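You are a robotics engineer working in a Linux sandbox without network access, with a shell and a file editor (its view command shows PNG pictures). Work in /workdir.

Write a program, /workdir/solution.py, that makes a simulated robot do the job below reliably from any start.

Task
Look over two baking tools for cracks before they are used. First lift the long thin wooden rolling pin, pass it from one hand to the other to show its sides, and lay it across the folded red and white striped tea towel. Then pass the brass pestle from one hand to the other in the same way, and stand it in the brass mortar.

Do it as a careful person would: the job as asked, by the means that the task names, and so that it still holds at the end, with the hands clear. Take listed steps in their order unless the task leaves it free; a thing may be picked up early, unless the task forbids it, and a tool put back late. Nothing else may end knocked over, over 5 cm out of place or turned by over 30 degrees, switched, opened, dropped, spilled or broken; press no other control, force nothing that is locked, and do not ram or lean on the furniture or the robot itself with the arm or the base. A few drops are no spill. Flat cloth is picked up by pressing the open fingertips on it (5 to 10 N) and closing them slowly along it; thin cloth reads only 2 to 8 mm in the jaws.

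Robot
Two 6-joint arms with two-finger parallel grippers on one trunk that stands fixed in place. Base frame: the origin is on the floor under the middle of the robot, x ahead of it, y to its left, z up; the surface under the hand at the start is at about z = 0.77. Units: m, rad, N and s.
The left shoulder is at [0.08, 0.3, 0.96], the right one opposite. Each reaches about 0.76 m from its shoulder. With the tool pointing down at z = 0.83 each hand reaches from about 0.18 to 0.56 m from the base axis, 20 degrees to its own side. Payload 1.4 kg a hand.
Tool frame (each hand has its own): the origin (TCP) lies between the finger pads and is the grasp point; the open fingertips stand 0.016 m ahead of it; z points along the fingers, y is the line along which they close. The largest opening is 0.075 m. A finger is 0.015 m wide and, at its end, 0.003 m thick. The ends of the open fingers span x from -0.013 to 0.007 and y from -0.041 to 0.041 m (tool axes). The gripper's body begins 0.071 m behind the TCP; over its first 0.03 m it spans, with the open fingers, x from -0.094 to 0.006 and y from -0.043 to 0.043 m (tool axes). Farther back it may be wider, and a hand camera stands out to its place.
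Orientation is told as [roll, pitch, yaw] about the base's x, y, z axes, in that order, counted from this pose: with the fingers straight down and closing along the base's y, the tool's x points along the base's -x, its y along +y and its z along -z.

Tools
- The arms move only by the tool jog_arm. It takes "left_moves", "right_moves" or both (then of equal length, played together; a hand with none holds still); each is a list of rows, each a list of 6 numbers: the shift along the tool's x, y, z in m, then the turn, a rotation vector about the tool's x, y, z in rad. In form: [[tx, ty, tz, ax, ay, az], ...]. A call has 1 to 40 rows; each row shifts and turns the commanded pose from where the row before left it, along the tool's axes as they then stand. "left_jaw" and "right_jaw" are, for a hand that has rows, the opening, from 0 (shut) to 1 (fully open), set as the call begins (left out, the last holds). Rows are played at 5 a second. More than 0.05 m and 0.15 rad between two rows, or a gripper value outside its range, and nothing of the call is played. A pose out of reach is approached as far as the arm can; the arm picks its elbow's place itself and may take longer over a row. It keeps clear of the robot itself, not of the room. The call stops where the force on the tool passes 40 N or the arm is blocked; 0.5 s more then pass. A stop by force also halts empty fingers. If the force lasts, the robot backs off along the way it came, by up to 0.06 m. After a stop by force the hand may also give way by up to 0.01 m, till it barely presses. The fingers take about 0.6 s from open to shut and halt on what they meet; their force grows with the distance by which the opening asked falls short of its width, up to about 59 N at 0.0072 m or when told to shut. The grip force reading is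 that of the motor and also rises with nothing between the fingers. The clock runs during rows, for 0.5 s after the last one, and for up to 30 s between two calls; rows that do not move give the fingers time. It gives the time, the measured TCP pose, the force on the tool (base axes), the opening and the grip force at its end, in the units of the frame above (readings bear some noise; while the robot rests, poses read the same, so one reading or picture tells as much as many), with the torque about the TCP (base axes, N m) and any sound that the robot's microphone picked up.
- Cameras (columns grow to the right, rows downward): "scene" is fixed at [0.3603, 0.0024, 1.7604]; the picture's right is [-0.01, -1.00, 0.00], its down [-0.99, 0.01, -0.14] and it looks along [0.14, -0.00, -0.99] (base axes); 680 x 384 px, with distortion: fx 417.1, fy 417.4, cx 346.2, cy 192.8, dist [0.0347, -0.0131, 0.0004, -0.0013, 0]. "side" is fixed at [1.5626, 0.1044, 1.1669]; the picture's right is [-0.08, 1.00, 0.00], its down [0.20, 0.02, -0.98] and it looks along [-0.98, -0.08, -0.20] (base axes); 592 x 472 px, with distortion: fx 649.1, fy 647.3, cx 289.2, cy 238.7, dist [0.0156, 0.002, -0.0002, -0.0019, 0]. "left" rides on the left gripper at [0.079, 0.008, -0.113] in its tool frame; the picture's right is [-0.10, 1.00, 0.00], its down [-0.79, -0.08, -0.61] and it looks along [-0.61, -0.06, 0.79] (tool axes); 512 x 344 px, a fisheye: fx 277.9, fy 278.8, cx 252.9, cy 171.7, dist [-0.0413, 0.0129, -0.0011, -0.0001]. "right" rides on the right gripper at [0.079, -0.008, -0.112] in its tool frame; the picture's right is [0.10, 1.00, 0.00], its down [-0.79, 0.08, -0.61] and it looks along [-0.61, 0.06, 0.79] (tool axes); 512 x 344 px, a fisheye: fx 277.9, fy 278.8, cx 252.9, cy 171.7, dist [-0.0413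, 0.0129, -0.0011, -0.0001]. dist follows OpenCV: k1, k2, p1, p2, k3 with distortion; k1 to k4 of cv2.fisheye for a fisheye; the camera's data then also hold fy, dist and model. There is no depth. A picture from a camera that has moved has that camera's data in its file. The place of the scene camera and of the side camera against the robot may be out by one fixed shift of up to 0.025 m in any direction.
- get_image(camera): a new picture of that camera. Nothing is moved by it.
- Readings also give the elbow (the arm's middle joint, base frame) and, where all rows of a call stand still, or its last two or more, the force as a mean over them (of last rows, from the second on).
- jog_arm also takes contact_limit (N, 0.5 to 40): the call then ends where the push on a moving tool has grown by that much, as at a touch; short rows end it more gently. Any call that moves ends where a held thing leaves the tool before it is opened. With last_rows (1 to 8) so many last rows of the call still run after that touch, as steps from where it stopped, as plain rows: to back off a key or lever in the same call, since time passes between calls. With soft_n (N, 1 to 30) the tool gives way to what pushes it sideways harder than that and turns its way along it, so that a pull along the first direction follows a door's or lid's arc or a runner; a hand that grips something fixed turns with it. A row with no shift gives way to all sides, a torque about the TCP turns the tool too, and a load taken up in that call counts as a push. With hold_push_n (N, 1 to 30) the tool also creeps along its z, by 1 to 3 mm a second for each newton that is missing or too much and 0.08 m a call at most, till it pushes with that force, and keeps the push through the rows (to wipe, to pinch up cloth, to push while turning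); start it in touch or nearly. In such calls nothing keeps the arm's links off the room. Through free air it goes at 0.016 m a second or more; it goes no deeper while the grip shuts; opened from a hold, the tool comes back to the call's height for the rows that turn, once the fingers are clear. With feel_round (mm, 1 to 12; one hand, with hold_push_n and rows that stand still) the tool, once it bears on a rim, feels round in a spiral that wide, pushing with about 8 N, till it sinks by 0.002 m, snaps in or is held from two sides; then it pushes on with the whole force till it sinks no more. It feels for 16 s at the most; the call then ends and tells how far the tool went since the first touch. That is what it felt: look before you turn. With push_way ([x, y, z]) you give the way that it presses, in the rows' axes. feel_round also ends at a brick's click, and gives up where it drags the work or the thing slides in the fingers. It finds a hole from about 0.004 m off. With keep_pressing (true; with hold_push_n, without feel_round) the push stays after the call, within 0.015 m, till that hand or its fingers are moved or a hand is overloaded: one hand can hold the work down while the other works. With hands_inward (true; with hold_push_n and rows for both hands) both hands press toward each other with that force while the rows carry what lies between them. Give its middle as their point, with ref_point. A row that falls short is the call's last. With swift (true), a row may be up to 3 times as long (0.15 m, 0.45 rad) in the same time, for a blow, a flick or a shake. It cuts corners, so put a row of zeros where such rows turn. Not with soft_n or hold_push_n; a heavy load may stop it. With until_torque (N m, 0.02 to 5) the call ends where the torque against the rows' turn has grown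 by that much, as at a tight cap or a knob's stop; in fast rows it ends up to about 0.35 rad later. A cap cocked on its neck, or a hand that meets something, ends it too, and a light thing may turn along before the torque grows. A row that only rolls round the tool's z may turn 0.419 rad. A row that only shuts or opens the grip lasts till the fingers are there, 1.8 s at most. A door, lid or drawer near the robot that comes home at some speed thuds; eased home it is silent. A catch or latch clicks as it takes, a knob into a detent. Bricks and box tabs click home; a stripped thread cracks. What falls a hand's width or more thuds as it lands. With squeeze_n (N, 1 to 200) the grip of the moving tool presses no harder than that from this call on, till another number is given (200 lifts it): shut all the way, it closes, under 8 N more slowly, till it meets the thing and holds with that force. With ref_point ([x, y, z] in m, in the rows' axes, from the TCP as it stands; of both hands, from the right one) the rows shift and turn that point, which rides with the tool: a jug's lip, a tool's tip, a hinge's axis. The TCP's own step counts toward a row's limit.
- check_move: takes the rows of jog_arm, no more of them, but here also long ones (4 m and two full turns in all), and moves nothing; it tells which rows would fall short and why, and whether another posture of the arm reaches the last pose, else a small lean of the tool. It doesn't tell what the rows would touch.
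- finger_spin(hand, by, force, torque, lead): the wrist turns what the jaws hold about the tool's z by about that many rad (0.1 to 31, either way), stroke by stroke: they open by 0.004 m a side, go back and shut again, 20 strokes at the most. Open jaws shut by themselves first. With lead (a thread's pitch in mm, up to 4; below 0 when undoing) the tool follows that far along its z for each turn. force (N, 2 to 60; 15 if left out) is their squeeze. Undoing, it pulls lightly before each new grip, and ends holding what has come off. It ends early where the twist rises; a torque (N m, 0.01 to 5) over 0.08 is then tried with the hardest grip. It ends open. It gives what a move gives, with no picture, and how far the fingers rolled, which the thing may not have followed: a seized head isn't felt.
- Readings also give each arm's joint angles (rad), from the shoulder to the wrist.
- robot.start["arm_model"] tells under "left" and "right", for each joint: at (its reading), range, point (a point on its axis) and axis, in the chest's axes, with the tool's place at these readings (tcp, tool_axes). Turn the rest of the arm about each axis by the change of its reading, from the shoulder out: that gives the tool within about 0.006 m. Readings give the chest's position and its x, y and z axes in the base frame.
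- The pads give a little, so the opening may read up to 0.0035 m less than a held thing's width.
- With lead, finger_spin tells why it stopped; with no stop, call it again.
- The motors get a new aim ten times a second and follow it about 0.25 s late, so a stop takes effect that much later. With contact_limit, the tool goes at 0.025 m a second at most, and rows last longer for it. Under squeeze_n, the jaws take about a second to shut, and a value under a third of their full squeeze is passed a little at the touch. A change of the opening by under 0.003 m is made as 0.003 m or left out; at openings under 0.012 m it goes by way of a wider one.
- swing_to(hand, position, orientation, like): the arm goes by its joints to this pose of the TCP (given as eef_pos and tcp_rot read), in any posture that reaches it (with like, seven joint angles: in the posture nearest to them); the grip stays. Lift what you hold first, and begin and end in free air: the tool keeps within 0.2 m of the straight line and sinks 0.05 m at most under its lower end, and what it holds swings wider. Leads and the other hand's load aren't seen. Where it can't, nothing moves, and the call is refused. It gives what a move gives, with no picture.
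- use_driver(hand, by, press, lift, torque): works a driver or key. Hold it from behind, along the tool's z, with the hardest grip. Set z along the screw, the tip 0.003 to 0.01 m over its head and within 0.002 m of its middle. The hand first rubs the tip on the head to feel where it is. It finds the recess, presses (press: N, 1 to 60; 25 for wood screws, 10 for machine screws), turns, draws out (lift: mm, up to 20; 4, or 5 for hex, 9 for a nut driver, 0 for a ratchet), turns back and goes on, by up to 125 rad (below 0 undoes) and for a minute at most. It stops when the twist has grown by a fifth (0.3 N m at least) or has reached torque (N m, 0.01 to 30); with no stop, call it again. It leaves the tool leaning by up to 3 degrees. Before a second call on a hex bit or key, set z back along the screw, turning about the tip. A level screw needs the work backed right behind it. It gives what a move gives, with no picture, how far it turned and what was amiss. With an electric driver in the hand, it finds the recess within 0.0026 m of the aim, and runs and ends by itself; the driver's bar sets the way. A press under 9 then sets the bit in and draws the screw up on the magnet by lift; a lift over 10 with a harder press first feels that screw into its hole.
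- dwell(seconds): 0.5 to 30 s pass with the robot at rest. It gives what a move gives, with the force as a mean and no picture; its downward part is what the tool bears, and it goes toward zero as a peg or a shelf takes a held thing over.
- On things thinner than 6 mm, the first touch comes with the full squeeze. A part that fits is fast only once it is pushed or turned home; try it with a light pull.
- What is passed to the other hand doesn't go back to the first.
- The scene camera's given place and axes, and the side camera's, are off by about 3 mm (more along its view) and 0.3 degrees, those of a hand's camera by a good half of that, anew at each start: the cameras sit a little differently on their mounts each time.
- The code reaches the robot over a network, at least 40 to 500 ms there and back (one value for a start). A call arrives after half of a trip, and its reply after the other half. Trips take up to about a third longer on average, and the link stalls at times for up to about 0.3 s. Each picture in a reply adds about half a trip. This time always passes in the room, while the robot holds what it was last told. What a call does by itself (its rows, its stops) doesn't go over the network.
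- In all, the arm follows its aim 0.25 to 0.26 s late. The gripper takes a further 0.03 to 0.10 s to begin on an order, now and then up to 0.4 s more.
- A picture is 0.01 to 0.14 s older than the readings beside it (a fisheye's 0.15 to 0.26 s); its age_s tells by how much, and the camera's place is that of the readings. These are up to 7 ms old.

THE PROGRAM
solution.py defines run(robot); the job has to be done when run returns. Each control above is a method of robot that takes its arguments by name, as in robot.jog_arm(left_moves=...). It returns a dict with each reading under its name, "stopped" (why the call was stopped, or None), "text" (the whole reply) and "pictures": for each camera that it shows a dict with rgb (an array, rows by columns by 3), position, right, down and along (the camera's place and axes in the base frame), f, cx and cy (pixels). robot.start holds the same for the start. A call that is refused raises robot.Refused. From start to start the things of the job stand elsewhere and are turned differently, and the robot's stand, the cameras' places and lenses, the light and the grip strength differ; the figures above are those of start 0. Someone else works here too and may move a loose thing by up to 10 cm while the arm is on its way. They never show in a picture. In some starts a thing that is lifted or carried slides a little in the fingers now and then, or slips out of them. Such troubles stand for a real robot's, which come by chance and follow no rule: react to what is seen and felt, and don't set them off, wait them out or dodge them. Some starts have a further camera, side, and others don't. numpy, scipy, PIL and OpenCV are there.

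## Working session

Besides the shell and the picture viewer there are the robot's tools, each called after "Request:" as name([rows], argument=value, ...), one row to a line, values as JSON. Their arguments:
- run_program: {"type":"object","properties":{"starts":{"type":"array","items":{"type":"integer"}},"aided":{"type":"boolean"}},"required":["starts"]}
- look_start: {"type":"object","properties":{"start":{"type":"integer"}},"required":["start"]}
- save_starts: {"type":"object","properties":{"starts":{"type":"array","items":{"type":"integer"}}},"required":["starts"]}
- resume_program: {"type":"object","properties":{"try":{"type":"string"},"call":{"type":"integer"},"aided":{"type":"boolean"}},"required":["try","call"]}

Start 0 reads:
time: 0.0
left_eef_pos: [0.3992, 0.2977, 0.8848]
left_tcp_rot: [-0.003, -0.009, -0.008]
left_force: [-0.4, -0.5, 0.5]
left_ft_torque: [-0.03, 0.05, 0.0]
left_finger_gap: 0.075
left_gripper_force: 0.0
left_joint angles: [0.005, 0.468, 0.0, 1.627, 1.04, 1.567, -0.003]
left_elbow: [0.1991, 0.2991, 1.196]
right_eef_pos: [0.398, -0.2993, 0.8844]
right_tcp_rot: [-0.007, -0.003, 0.012]
right_force: [-0.9, 0.4, -0.7]
right_ft_torque: [0.0, 0.0, 0.01]
right_finger_gap: 0.075
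right_gripper_force: 0.1
right_joint angles: [0.005, 0.468, 0.0, 1.628, 1.044, 1.578, -0.005]
right_elbow: [0.1991, -0.299, 1.196]
chest position: [0.0, 0.0001, 0.96]
chest axes: [[1.0, 0.0, 0.0], [0.0, 1.0, 0.0], [0.0, 0.0, 1.0]]
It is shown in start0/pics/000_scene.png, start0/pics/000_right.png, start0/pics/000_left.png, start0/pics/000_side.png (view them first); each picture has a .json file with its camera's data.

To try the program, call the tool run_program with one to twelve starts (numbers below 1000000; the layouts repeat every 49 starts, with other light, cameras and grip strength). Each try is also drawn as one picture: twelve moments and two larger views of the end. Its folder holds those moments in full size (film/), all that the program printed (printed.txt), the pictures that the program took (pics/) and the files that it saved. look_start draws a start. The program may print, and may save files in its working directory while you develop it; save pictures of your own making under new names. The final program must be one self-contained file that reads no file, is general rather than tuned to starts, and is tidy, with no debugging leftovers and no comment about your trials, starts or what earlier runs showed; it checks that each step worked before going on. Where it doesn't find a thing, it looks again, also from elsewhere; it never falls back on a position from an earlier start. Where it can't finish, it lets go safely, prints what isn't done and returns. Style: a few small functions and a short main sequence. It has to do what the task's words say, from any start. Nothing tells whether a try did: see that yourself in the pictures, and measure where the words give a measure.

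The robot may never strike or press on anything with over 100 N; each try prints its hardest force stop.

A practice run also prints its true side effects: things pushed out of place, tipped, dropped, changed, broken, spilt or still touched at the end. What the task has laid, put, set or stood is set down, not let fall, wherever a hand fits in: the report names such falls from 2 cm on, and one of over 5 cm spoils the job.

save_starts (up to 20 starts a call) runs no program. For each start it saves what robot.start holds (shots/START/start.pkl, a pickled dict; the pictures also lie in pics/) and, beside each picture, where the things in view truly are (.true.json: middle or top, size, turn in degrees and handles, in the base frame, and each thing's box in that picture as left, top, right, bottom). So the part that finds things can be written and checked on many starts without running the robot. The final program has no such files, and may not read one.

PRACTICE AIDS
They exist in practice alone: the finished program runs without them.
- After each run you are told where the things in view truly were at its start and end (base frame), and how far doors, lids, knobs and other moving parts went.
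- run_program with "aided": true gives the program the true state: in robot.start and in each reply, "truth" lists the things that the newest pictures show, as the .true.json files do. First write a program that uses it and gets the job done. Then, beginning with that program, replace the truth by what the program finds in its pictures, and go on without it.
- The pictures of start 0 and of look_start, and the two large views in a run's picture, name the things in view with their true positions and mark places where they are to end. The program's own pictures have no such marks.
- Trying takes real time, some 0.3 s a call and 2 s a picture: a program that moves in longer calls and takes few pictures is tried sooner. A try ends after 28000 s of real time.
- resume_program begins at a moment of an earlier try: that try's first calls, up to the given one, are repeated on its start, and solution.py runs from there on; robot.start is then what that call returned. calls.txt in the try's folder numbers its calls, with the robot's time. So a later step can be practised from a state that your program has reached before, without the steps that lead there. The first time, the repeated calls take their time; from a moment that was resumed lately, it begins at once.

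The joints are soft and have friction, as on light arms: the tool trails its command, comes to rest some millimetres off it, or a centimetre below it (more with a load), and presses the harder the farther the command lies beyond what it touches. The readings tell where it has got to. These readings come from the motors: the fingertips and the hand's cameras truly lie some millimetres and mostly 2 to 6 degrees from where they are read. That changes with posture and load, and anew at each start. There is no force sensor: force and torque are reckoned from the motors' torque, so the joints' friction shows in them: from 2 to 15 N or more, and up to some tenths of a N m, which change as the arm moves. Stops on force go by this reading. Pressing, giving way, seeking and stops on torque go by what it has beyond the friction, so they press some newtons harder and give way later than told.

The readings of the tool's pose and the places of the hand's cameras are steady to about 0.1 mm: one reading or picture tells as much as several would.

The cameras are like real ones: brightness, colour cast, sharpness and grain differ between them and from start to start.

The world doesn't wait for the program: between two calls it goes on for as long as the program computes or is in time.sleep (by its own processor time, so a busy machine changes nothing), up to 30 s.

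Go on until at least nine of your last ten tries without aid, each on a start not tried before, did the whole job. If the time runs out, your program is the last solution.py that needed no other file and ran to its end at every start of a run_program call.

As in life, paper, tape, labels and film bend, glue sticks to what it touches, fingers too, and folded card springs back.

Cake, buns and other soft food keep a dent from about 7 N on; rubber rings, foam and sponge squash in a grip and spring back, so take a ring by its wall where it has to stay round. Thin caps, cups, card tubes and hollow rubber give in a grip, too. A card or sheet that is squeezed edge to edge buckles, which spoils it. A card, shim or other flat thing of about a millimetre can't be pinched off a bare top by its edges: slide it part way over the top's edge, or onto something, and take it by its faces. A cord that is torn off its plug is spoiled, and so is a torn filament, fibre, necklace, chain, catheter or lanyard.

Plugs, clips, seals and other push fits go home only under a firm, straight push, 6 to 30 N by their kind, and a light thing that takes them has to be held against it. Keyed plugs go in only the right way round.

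```bash
cd /workdir; ls -laR . | head -60; cat start0/pics/*.json; nproc; python3 -V
```

```text
.:
total 16
drwxr-xr-x  4 agent agent 4096 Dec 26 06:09 .
drwxr-xr-x 22 root  root  4096 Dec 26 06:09 ..
drwxr-xr-x  2 agent agent 4096 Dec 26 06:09 pics
drwxr-xr-x  3 agent agent 4096 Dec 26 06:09 start0

./pics:
total 8
drwxr-xr-x 2 agent agent 4096 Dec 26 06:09 .
drwxr-xr-x 4 agent agent 4096 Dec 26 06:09 ..

./start0:
total 12
drwxr-xr-x 3 agent agent 4096 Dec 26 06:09 .
drwxr-xr-x 4 agent agent 4096 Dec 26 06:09 ..
drwxr-xr-x 2 agent agent 4096 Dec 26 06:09 pics

./start0/pics:
total 1468
drwxr-xr-x 2 agent agent   4096 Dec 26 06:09 .
drwxr-xr-x 3 agent agent   4096 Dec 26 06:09 ..
-rw-r--r-- 1 agent agent    276 Jan  1  1970 000_left.json
-rw-r--r-- 1 agent agent 281871 Jan  1  1970 000_left.png
-rw-r--r-- 1 agent agent    278 Jan  1  1970 000_right.json
-rw-r--r-- 1 agent agent 279036 Jan  1  1970 000_right.png
-rw-r--r-- 1 agent agent    276 Jan  1  1970 000_scene.json
-rw-r--r-- 1 agent agent 437160 Jan  1  1970 000_scene.png
-rw-r--r-- 1 agent agent    272 Jan  1  1970 000_side.json
-rw-r--r-- 1 agent agent 471414 Jan  1  1970 000_side.png
{"position": [0.3189, 0.307, 0.9963], "right": [0.1052, 0.9945, -0.0029], "down": [0.7819, -0.081, 0.6181], "along": [0.6145, -0.0673, -0.7861], "f": 277.9, "cx": 252.9, "cy": 171.7, "fy": 278.8, "dist": [-0.0413, 0.0129, -0.0011, -0.0001], "model": "fisheye", "age_s": 0.218}{"position": [0.3195, -0.3071, 0.9955], "right": [-0.1095, 0.9939, -0.0067], "down": [0.7847, 0.0905, 0.6132], "along": [0.6101, 0.0618, -0.7899], "f": 277.9, "cx": 252.9, "cy": 171.7, "fy": 278.8, "dist": [-0.0413, 0.0129, -0.0011, -0.0001], "model": "fisheye", "age_s": 0.218}{"position": [0.3603, 0.0024, 1.7604], "right": [-0.0128, -0.9999, 0.0], "down": [-0.9896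, 0.0127, -0.143], "along": [0.143, -0.0018, -0.9897], "f": 417.1, "cx": 346.2, "cy": 192.8, "fy": 417.4, "dist": [0.0347, -0.0131, 0.0004, -0.0013, 0], "model": "radial", "age_s": 0.111}{"position": [1.5626, 0.1044, 1.1669], "right": [-0.078, 0.997, 0.0], "down": [0.199, 0.0156, -0.9799], "along": [-0.9769, -0.0764, -0.1996], "f": 649.1, "cx": 289.2, "cy": 238.7, "fy": 647.3, "dist": [0.0156, 0.002, -0.0002, -0.0019, 0], "model": "radial", "age_s": 0.12}2
Python 3.13.15
```

View /workdir/start0/pics/000_scene.png

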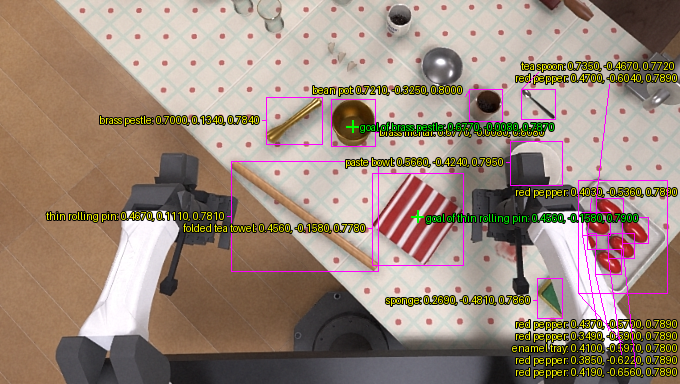

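View /workdir/start0/pics/000_side.png

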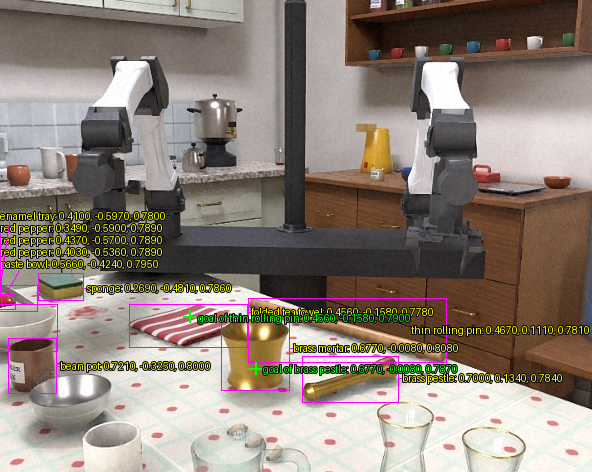

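View /workdir/start0/pics/000_left.png

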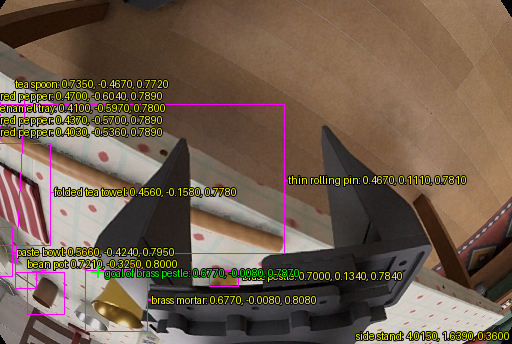

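View /workdir/start0/pics/000_right.png

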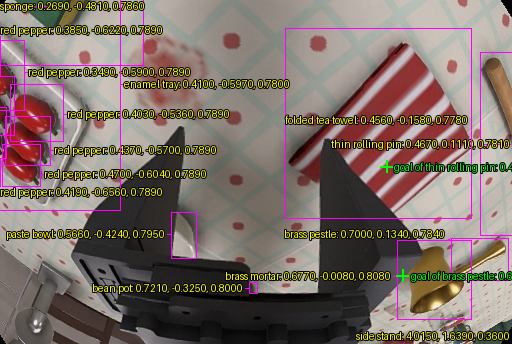

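Request:
save_starts(starts=[0,1,2,3,4,5,6,7,8,9,10,11,12,13,14,15,16,17,18,19])

```text
shots/0: start.pkl, pics/000_scene.true.json, pics/000_right.true.json, pics/000_left.true.json, pics/000_side.true.json
shots/1: start.pkl, pics/000_scene.true.json, pics/000_right.true.json, pics/000_left.true.json, pics/000_side.true.json
shots/2: start.pkl, pics/000_scene.true.json, pics/000_right.true.json, pics/000_left.true.json, pics/000_side.true.json
shots/3: start.pkl, pics/000_scene.true.json, pics/000_right.true.json, pics/000_left.true.json, pics/000_side.true.json
shots/4: start.pkl, pics/000_scene.true.json, pics/000_right.true.json, pics/000_left.true.json, pics/000_side.true.json
shots/5: start.pkl, pics/000_scene.true.json, pics/000_right.true.json, pics/000_left.true.json, pics/000_side.true.json
shots/6: start.pkl, pics/000_scene.true.json, pics/000_right.true.json, pics/000_left.true.json, pics/000_side.true.json
shots/7: start.pkl, pics/000_scene.true.json, pics/000_right.true.json, pics/000_left.true.json, pics/000_side.true.json
shots/8: start.pkl, pics/000_scene.true.json, pics/000_right.true.json, pics/000_left.true.json, pics/000_side.true.json
shots/9: start.pkl, pics/000_scene.true.json, pics/000_right.true.json, pics/000_left.true.json, pics/000_side.true.json
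shots/10: start.pkl, pics/000_scene.true.json, pics/000_right.true.json, pics/000_left.true.json, pics/000_side.true.json
shots/11: start.pkl, pics/000_scene.true.json, pics/000_right.true.json, pics/000_left.true.json, pics/000_side.true.json
shots/12: start.pkl, pics/000_scene.true.json, pics/000_right.true.json, pics/000_left.true.json, pics/000_side.true.json
shots/13: start.pkl, pics/000_scene.true.json, pics/000_right.true.json, pics/000_left.true.json, pics/000_side.true.json
shots/14: start.pkl, pics/000_scene.true.json, pics/000_right.true.json, pics/000_left.true.json, pics/000_side.true.json
shots/15: start.pkl, pics/000_scene.true.json, pics/000_right.true.json, pics/000_left.true.json, pics/000_side.true.json
shots/16: start.pkl, pics/000_scene.true.json, pics/000_right.true.json, pics/000_left.true.json, pics/000_side.true.json
shots/17: start.pkl, pics/000_scene.true.json, pics/000_right.true.json, pics/000_left.true.json, pics/000_side.true.json
shots/18: start.pkl, pics/000_scene.true.json, pics/000_right.true.json, pics/000_left.true.json, pics/000_side.true.json
shots/19: start.pkl, pics/000_scene.true.json, pics/000_right.true.json, pics/000_left.true.json, pics/000_side.true.json
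```

```bash
cd /workdir; ls -R shots/0 shots/1; cat shots/0/pics/000_scene.true.json; python3 -c "
import pickle
s=pickle.load(open('shots/0/start.pkl','rb'))
for k,v in s.items():
    if k=='pictures':
        for c,p in v.items(): print(c,{a:(b if a!='rgb' else b.shape) for a,b in p.items()})
    else: print(k,repr(v))
"
```

```text
shots/0:
pics
start.pkl

shots/0/pics:
000_left.json
000_left.png
000_left.true.json
000_right.json
000_right.png
000_right.true.json
000_scene.json
000_scene.png
000_scene.true.json
000_side.json
000_side.png
000_side.true.json

shots/1:
pics
start.pkl

shots/1/pics:
000_left.json
000_left.png
000_left.true.json
000_right.json
000_right.png
000_right.true.json
000_scene.json
000_scene.png
000_scene.true.json
000_side.json
000_side.png
000_side.true.json
{"time_s": 0.0, "things": [{"name": "thin rolling pin", "centre": [0.467, 0.111, 0.781], "size": [0.42, 0.022, 0.022], "yaw": 54.0, "tilt": 0, "foot_top_z": [0.77, 0.792], "box": [231, 161, 378, 271]}, {"name": "folded tea towel", "centre": [0.456, -0.158, 0.778], "size": [0.158, 0.164, 0.017], "yaw": -127.0, "tilt": 0, "foot_top_z": [0.77, 0.787], "box": [372, 173, 463, 265]}, {"name": "brass pestle", "centre": [0.7, 0.134, 0.784], "size": [0.032, 0.032, 0.162], "yaw": 45.0, "tilt": 91, "foot_top_z": [0.764, 0.804], "box": [266, 97, 322, 144]}, {"name": "brass mortar", "centre": [0.677, -0.008, 0.808], "size": [0.1, 0.095, 0.077], "yaw": -122.0, "tilt": 0, "foot_top_z": [0.77, 0.847], "box": [331, 99, 375, 146]}, {"name": "side stand", "centre": [4.015, 1.639, 0.36], "size": [0.5, 0.4, 0.72], "yaw": -45.0, "tilt": 0, "foot_top_z": [0.0, 0.72]}, {"name": "paste bowl", "centre": [0.566, -0.424, 0.795], "size": [0.124, 0.118, 0.051], "yaw": 45.0, "tilt": 0, "foot_top_z": [0.77, 0.821], "box":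 [510, 141, 562, 185]}, {"name": "sponge", "centre": [0.269, -0.481, 0.786], "corners": [[0.279, -0.428, 0.773], [0.216, -0.491, 0.773], [0.258, -0.534, 0.773], [0.322, -0.47, 0.799]], "top_z": 0.802, "box": [537, 278, 562, 318]}, {"name": "red pepper", "centre": [0.403, -0.536, 0.789], "size": [0.062, 0.034, 0.03], "yaw": 50.0, "tilt": 0, "foot_top_z": [0.774, 0.804], "box": [587, 233, 596, 249]}, {"name": "red pepper", "centre": [0.437, -0.57, 0.789], "size": [0.062, 0.034, 0.03], "yaw": 47.0, "tilt": 0, "foot_top_z": [0.774, 0.804], "box": [582, 212, 610, 235]}, {"name": "red pepper", "centre": [0.349, -0.59, 0.789], "size": [0.062, 0.034, 0.03], "yaw": 44.0, "tilt": 0, "foot_top_z": [0.774, 0.804], "box": [595, 249, 621, 274]}, {"name": "enamel tray", "centre": [0.41, -0.597, 0.78], "size": [0.2, 0.19, 0.02], "yaw": 45.0, "tilt": 0, "foot_top_z": [0.77, 0.79], "box": [578, 180, 667, 293]}, {"name": "red pepper", "centre": [0.47, -0.604, 0.789], "size": [0.062, 0.034, 0.03], "yaw": 47.0, "tilt": 0, "foot_top_z": [0.774, 0.804], "box": [596, 198, 623, 220]}, {"name": "bean pot", "centre": [0.721, -0.325, 0.8], "size": [0.06, 0.058, 0.06], "yaw": 45.0, "tilt": 0, "foot_top_z": [0.77, 0.83], "box": [469, 89, 502, 121]}, {"name": "red pepper", "centre": [0.385, -0.622, 0.789], "size": [0.062, 0.034, 0.03], "yaw": 44.0, "tilt": 0, "foot_top_z": [0.774, 0.804], "box": [608, 233, 634, 258]}, {"name": "red pepper", "centre": [0.419, -0.656, 0.789], "size": [0.062, 0.034, 0.03], "yaw": 39.0, "tilt": 0, "foot_top_z": [0.774, 0.804], "box": [622, 217, 648, 243]}, {"name": "tea spoon", "centre": [0.735, -0.467, 0.772], "size": [0.104, 0.016, 0.004], "yaw": 45.0, "tilt": 1, "foot_top_z": [0.769, 0.774], "box": [521, 89, 555, 119]}]}stopped None
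text 'time: 0.0\nleft_eef_pos: [0.3992, 0.2977, 0.8848]\nleft_tcp_rot: [-0.003, -0.009, -0.008]\nleft_force: [-0.4, -0.5, 0.5]\nleft_ft_torque: [-0.03, 0.05, 0.0]\nleft_finger_gap: 0.075\nleft_gripper_force: 0.0\nleft_joint angles: [0.005, 0.468, 0.0, 1.627, 1.04, 1.567, -0.003]\nleft_elbow: [0.1991, 0.2991, 1.196]\nright_eef_pos: [0.398, -0.2993, 0.8844]\nright_tcp_rot: [-0.007, -0.003, 0.012]\nright_force: [-0.9, 0.4, -0.7]\nright_ft_torque: [0.0, 0.0, 0.01]\nright_finger_gap: 0.075\nright_gripper_force: 0.1\nright_joint angles: [0.005, 0.468, 0.0, 1.628, 1.044, 1.578, -0.005]\nright_elbow: [0.1991, -0.299, 1.196]\nchest position: [0.0, 0.0001, 0.96]\nchest axes: [[1.0, 0.0, 0.0], [0.0, 1.0, 0.0], [0.0, 0.0, 1.0]]'
time 0.0
left_eef_pos [0.3992, 0.2977, 0.8848]
left_tcp_rot [-0.003, -0.009, -0.008]
left_force [-0.4, -0.5, 0.5]
left_ft_torque [-0.03, 0.05, 0.0]
left_finger_gap 0.075
left_gripper_force 0.0
left_joint angles [0.005, 0.468, 0.0, 1.627, 1.04, 1.567, -0.003]
left_elbow [0.1991, 0.2991, 1.196]
right_eef_pos [0.398, -0.2993, 0.8844]
right_tcp_rot [-0.007, -0.003, 0.012]
right_force [-0.9, 0.4, -0.7]
right_ft_torque [0.0, 0.0, 0.01]
right_finger_gap 0.075
right_gripper_force 0.1
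right_joint angles [0.005, 0.468, 0.0, 1.628, 1.044, 1.578, -0.005]
right_elbow [0.1991, -0.299, 1.196]
chest position [0.0, 0.0001, 0.96]
chest axes [[1.0, 0.0, 0.0], [0.0, 1.0, 0.0], [0.0, 0.0, 1.0]]
scene {'position': array([0.3603, 0.0024, 1.7604]), 'right': array([-0.0128, -0.9999,  0.    ]), 'down': array([-0.9896,  0.0127, -0.143 ]), 'along': array([ 0.143 , -0.0018, -0.9897]), 'f': 417.1, 'cx': 346.2, 'cy': 192.8, 'fy': 417.4, 'dist': array([ 0.0347, -0.0131,  0.0004, -0.0013,  0.    ]), 'model': 'radial', 'age_s': 0.111, 'rgb': (384, 680, 3)}
right {'position': array([ 0.3195, -0.3071,  0.9955]), 'right': array([-0.1095,  0.9939, -0.0067]), 'down': array([0.7847, 0.0905, 0.6132]), 'along': array([ 0.6101,  0.0618, -0.7899]), 'f': 277.9, 'cx': 252.9, 'cy': 171.7, 'fy': 278.8, 'dist': array([-0.0413,  0.0129, -0.0011, -0.0001]), 'model': 'fisheye', 'age_s': 0.218, 'rgb': (344, 512, 3)}
left {'position': array([0.3189, 0.307 , 0.9963]), 'right': array([ 0.1052,  0.9945, -0.0029]), 'down': array([ 0.7819, -0.081 ,  0.6181]), 'along': array([ 0.6145, -0.0673, -0.7861]), 'f': 277.9, 'cx': 252.9, 'cy': 171.7, 'fy': 278.8, 'dist': array([-0.0413,  0.0129, -0.0011, -0.0001]), 'model': 'fisheye', 'age_s': 0.218, 'rgb': (344, 512, 3)}
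side {'position': array([1.5626, 0.1044, 1.1669]), 'right': array([-0.078,  0.997,  0.   ]), 'down': array([ 0.199 ,  0.0156, -0.9799]), 'along': array([-0.9769, -0.0764, -0.1996]), 'f': 649.1, 'cx': 289.2, 'cy': 238.7, 'fy': 647.3, 'dist': array([ 0.0156,  0.002 , -0.0002, -0.0019,  0.    ]), 'model': 'radial', 'age_s': 0.12, 'rgb': (472, 592, 3)}
arm_model {'left': {'at': [0.00559, 0.46722, 0.0, 1.62577, 1.04057, 1.56765, -0.00297], 'range': [[-2.58309, 3.01942], [-1.53589, 2.05949], [0.0, 0.0], [0.03491, 3.05433], [-1.53589, 1.53589], [0.03491, 3.10669], [-2.05949, 2.05949]], 'point': [[0.06, 0.3, -0.0409], [0.08, 0.2999, 0.0], [0.08, 0.2999, 0.0], [0.1989, 0.2992, 0.2357], [0.4412, 0.2979, 0.1655], [0.4813, 0.2977, 0.0918], [0.4421, 0.2978, 0.0562]], 'axis': [[0.0, 0.0, -1.0], [0.0055, 1.0, 0.0], [0.0, 0.0, 0.0], [0.0055, 1.0, 0.0], [0.0055, 1.0, 0.0], [1.0, -0.0055, 0.0079], [-0.0079, 0.0031, 1.0]], 'slides': [False, False, False, False, False, False, False], 'tcp': [0.3991, 0.2977, -0.0752], 'tool_axes': [[-0.9999, 0.0085, -0.0079], [0.0085, 1.0, -0.003], [0.0079, -0.0031, -1.0]]}, 'right': {'at': [0.00559, 0.46792, 0.0, 1.62769, 1.04336, 1.5769, -0.00593], 'range': [[-2.58309, 3.01942], [-1.53589, 2.05949], [0.0, 0.0], [0.03491, 3.05433], [-1.53589, 1.53589], [0.03491, 3.10669], [-2.05949, 2.05949]], 'point': [[0.06, -0.3, -0.0409], [0.08, -0.2999, 0.0], [0.08, -0.2999, 0.0], [0.1991, -0.2992, 0.2356], [0.4412, -0.2979, 0.1648], [0.4809, -0.2977, 0.0909], [0.4415, -0.2981, 0.0555]], 'axis': [[0.0, 0.0, 1.0], [-0.0056, 1.0, 0.0], [0.0, 0.0, 0.0], [-0.0056, 1.0, 0.0], [-0.0056, 1.0, 0.0], [-1.0, -0.0056, -0.0028], [0.0028, -0.0062, -1.0]], 'slides': [False, False, False, False, False, False, False], 'tcp': [0.3978, -0.2994, -0.0756], 'tool_axes': [[-0.9999, -0.0116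, -0.0027], [-0.0115, 0.9999, -0.0062], [0.0028, -0.0062, -1.0]]}}
```

Request:
save_starts(starts=[20,21,22,23,24,25,26,27,28,29,30,31,32,33,34,35,36,37,38,39])

```text
shots/20: start.pkl, pics/000_scene.true.json, pics/000_right.true.json, pics/000_left.true.json, pics/000_side.true.json
shots/21: start.pkl, pics/000_scene.true.json, pics/000_right.true.json, pics/000_left.true.json, pics/000_side.true.json
shots/22: start.pkl, pics/000_scene.true.json, pics/000_right.true.json, pics/000_left.true.json, pics/000_side.true.json
shots/23: start.pkl, pics/000_scene.true.json, pics/000_right.true.json, pics/000_left.true.json, pics/000_side.true.json
shots/24: start.pkl, pics/000_scene.true.json, pics/000_right.true.json, pics/000_left.true.json, pics/000_side.true.json
shots/25: start.pkl, pics/000_scene.true.json, pics/000_right.true.json, pics/000_left.true.json, pics/000_side.true.json
shots/26: start.pkl, pics/000_scene.true.json, pics/000_right.true.json, pics/000_left.true.json, pics/000_side.true.json
shots/27: start.pkl, pics/000_scene.true.json, pics/000_right.true.json, pics/000_left.true.json, pics/000_side.true.json
shots/28: start.pkl, pics/000_scene.true.json, pics/000_right.true.json, pics/000_left.true.json, pics/000_side.true.json
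shots/29: start.pkl, pics/000_scene.true.json, pics/000_right.true.json, pics/000_left.true.json, pics/000_side.true.json
shots/30: start.pkl, pics/000_scene.true.json, pics/000_right.true.json, pics/000_left.true.json, pics/000_side.true.json
shots/31: start.pkl, pics/000_scene.true.json, pics/000_right.true.json, pics/000_left.true.json, pics/000_side.true.json
shots/32: start.pkl, pics/000_scene.true.json, pics/000_right.true.json, pics/000_left.true.json, pics/000_side.true.json
shots/33: start.pkl, pics/000_scene.true.json, pics/000_right.true.json, pics/000_left.true.json, pics/000_side.true.json
shots/34: start.pkl, pics/000_scene.true.json, pics/000_right.true.json, pics/000_left.true.json, pics/000_side.true.json
shots/35: start.pkl, pics/000_scene.true.json, pics/000_right.true.json, pics/000_left.true.json, pics/000_side.true.json
shots/36: start.pkl, pics/000_scene.true.json, pics/000_right.true.json, pics/000_left.true.json, pics/000_side.true.json
shots/37: start.pkl, pics/000_scene.true.json, pics/000_right.true.json, pics/000_left.true.json, pics/000_side.true.json
shots/38: start.pkl, pics/000_scene.true.json, pics/000_right.true.json, pics/000_left.true.json, pics/000_side.true.json
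shots/39: start.pkl, pics/000_scene.true.json, pics/000_right.true.json, pics/000_left.true.json, pics/000_side.true.json
```

Request:
save_starts(starts=[40,41,42,43,44,45,46,47,48,49,50,51,52,53,54,55,56,57,58,59])

```text
shots/40: start.pkl, pics/000_scene.true.json, pics/000_right.true.json, pics/000_left.true.json, pics/000_side.true.json
shots/41: start.pkl, pics/000_scene.true.json, pics/000_right.true.json, pics/000_left.true.json, pics/000_side.true.json
shots/42: start.pkl, pics/000_scene.true.json, pics/000_right.true.json, pics/000_left.true.json, pics/000_side.true.json
shots/43: start.pkl, pics/000_scene.true.json, pics/000_right.true.json, pics/000_left.true.json, pics/000_side.true.json
shots/44: start.pkl, pics/000_scene.true.json, pics/000_right.true.json, pics/000_left.true.json, pics/000_side.true.json
shots/45: start.pkl, pics/000_scene.true.json, pics/000_right.true.json, pics/000_left.true.json, pics/000_side.true.json
shots/46: start.pkl, pics/000_scene.true.json, pics/000_right.true.json, pics/000_left.true.json, pics/000_side.true.json
shots/47: start.pkl, pics/000_scene.true.json, pics/000_right.true.json, pics/000_left.true.json, pics/000_side.true.json
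shots/48: start.pkl, pics/000_scene.true.json, pics/000_right.true.json, pics/000_left.true.json, pics/000_side.true.json
shots/49: start.pkl, pics/000_scene.true.json, pics/000_right.true.json, pics/000_left.true.json, pics/000_side.true.json
shots/50: start.pkl, pics/000_scene.true.json, pics/000_right.true.json, pics/000_left.true.json, pics/000_side.true.json
shots/51: start.pkl, pics/000_scene.true.json, pics/000_right.true.json, pics/000_left.true.json, pics/000_side.true.json
shots/52: start.pkl, pics/000_scene.true.json, pics/000_right.true.json, pics/000_left.true.json, pics/000_side.true.json
shots/53: start.pkl, pics/000_scene.true.json, pics/000_right.true.json, pics/000_left.true.json, pics/000_side.true.json
shots/54: start.pkl, pics/000_scene.true.json, pics/000_right.true.json, pics/000_left.true.json, pics/000_side.true.json
shots/55: start.pkl, pics/000_scene.true.json, pics/000_right.true.json, pics/000_left.true.json, pics/000_side.true.json
shots/56: start.pkl, pics/000_scene.true.json, pics/000_right.true.json, pics/000_left.true.json, pics/000_side.true.json
shots/57: start.pkl, pics/000_scene.true.json, pics/000_right.true.json, pics/000_left.true.json, pics/000_side.true.json
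shots/58: start.pkl, pics/000_scene.true.json, pics/000_right.true.json, pics/000_left.true.json, pics/000_side.true.json
shots/59: start.pkl, pics/000_scene.true.json, pics/000_right.true.json, pics/000_left.true.json, pics/000_side.true.json
```

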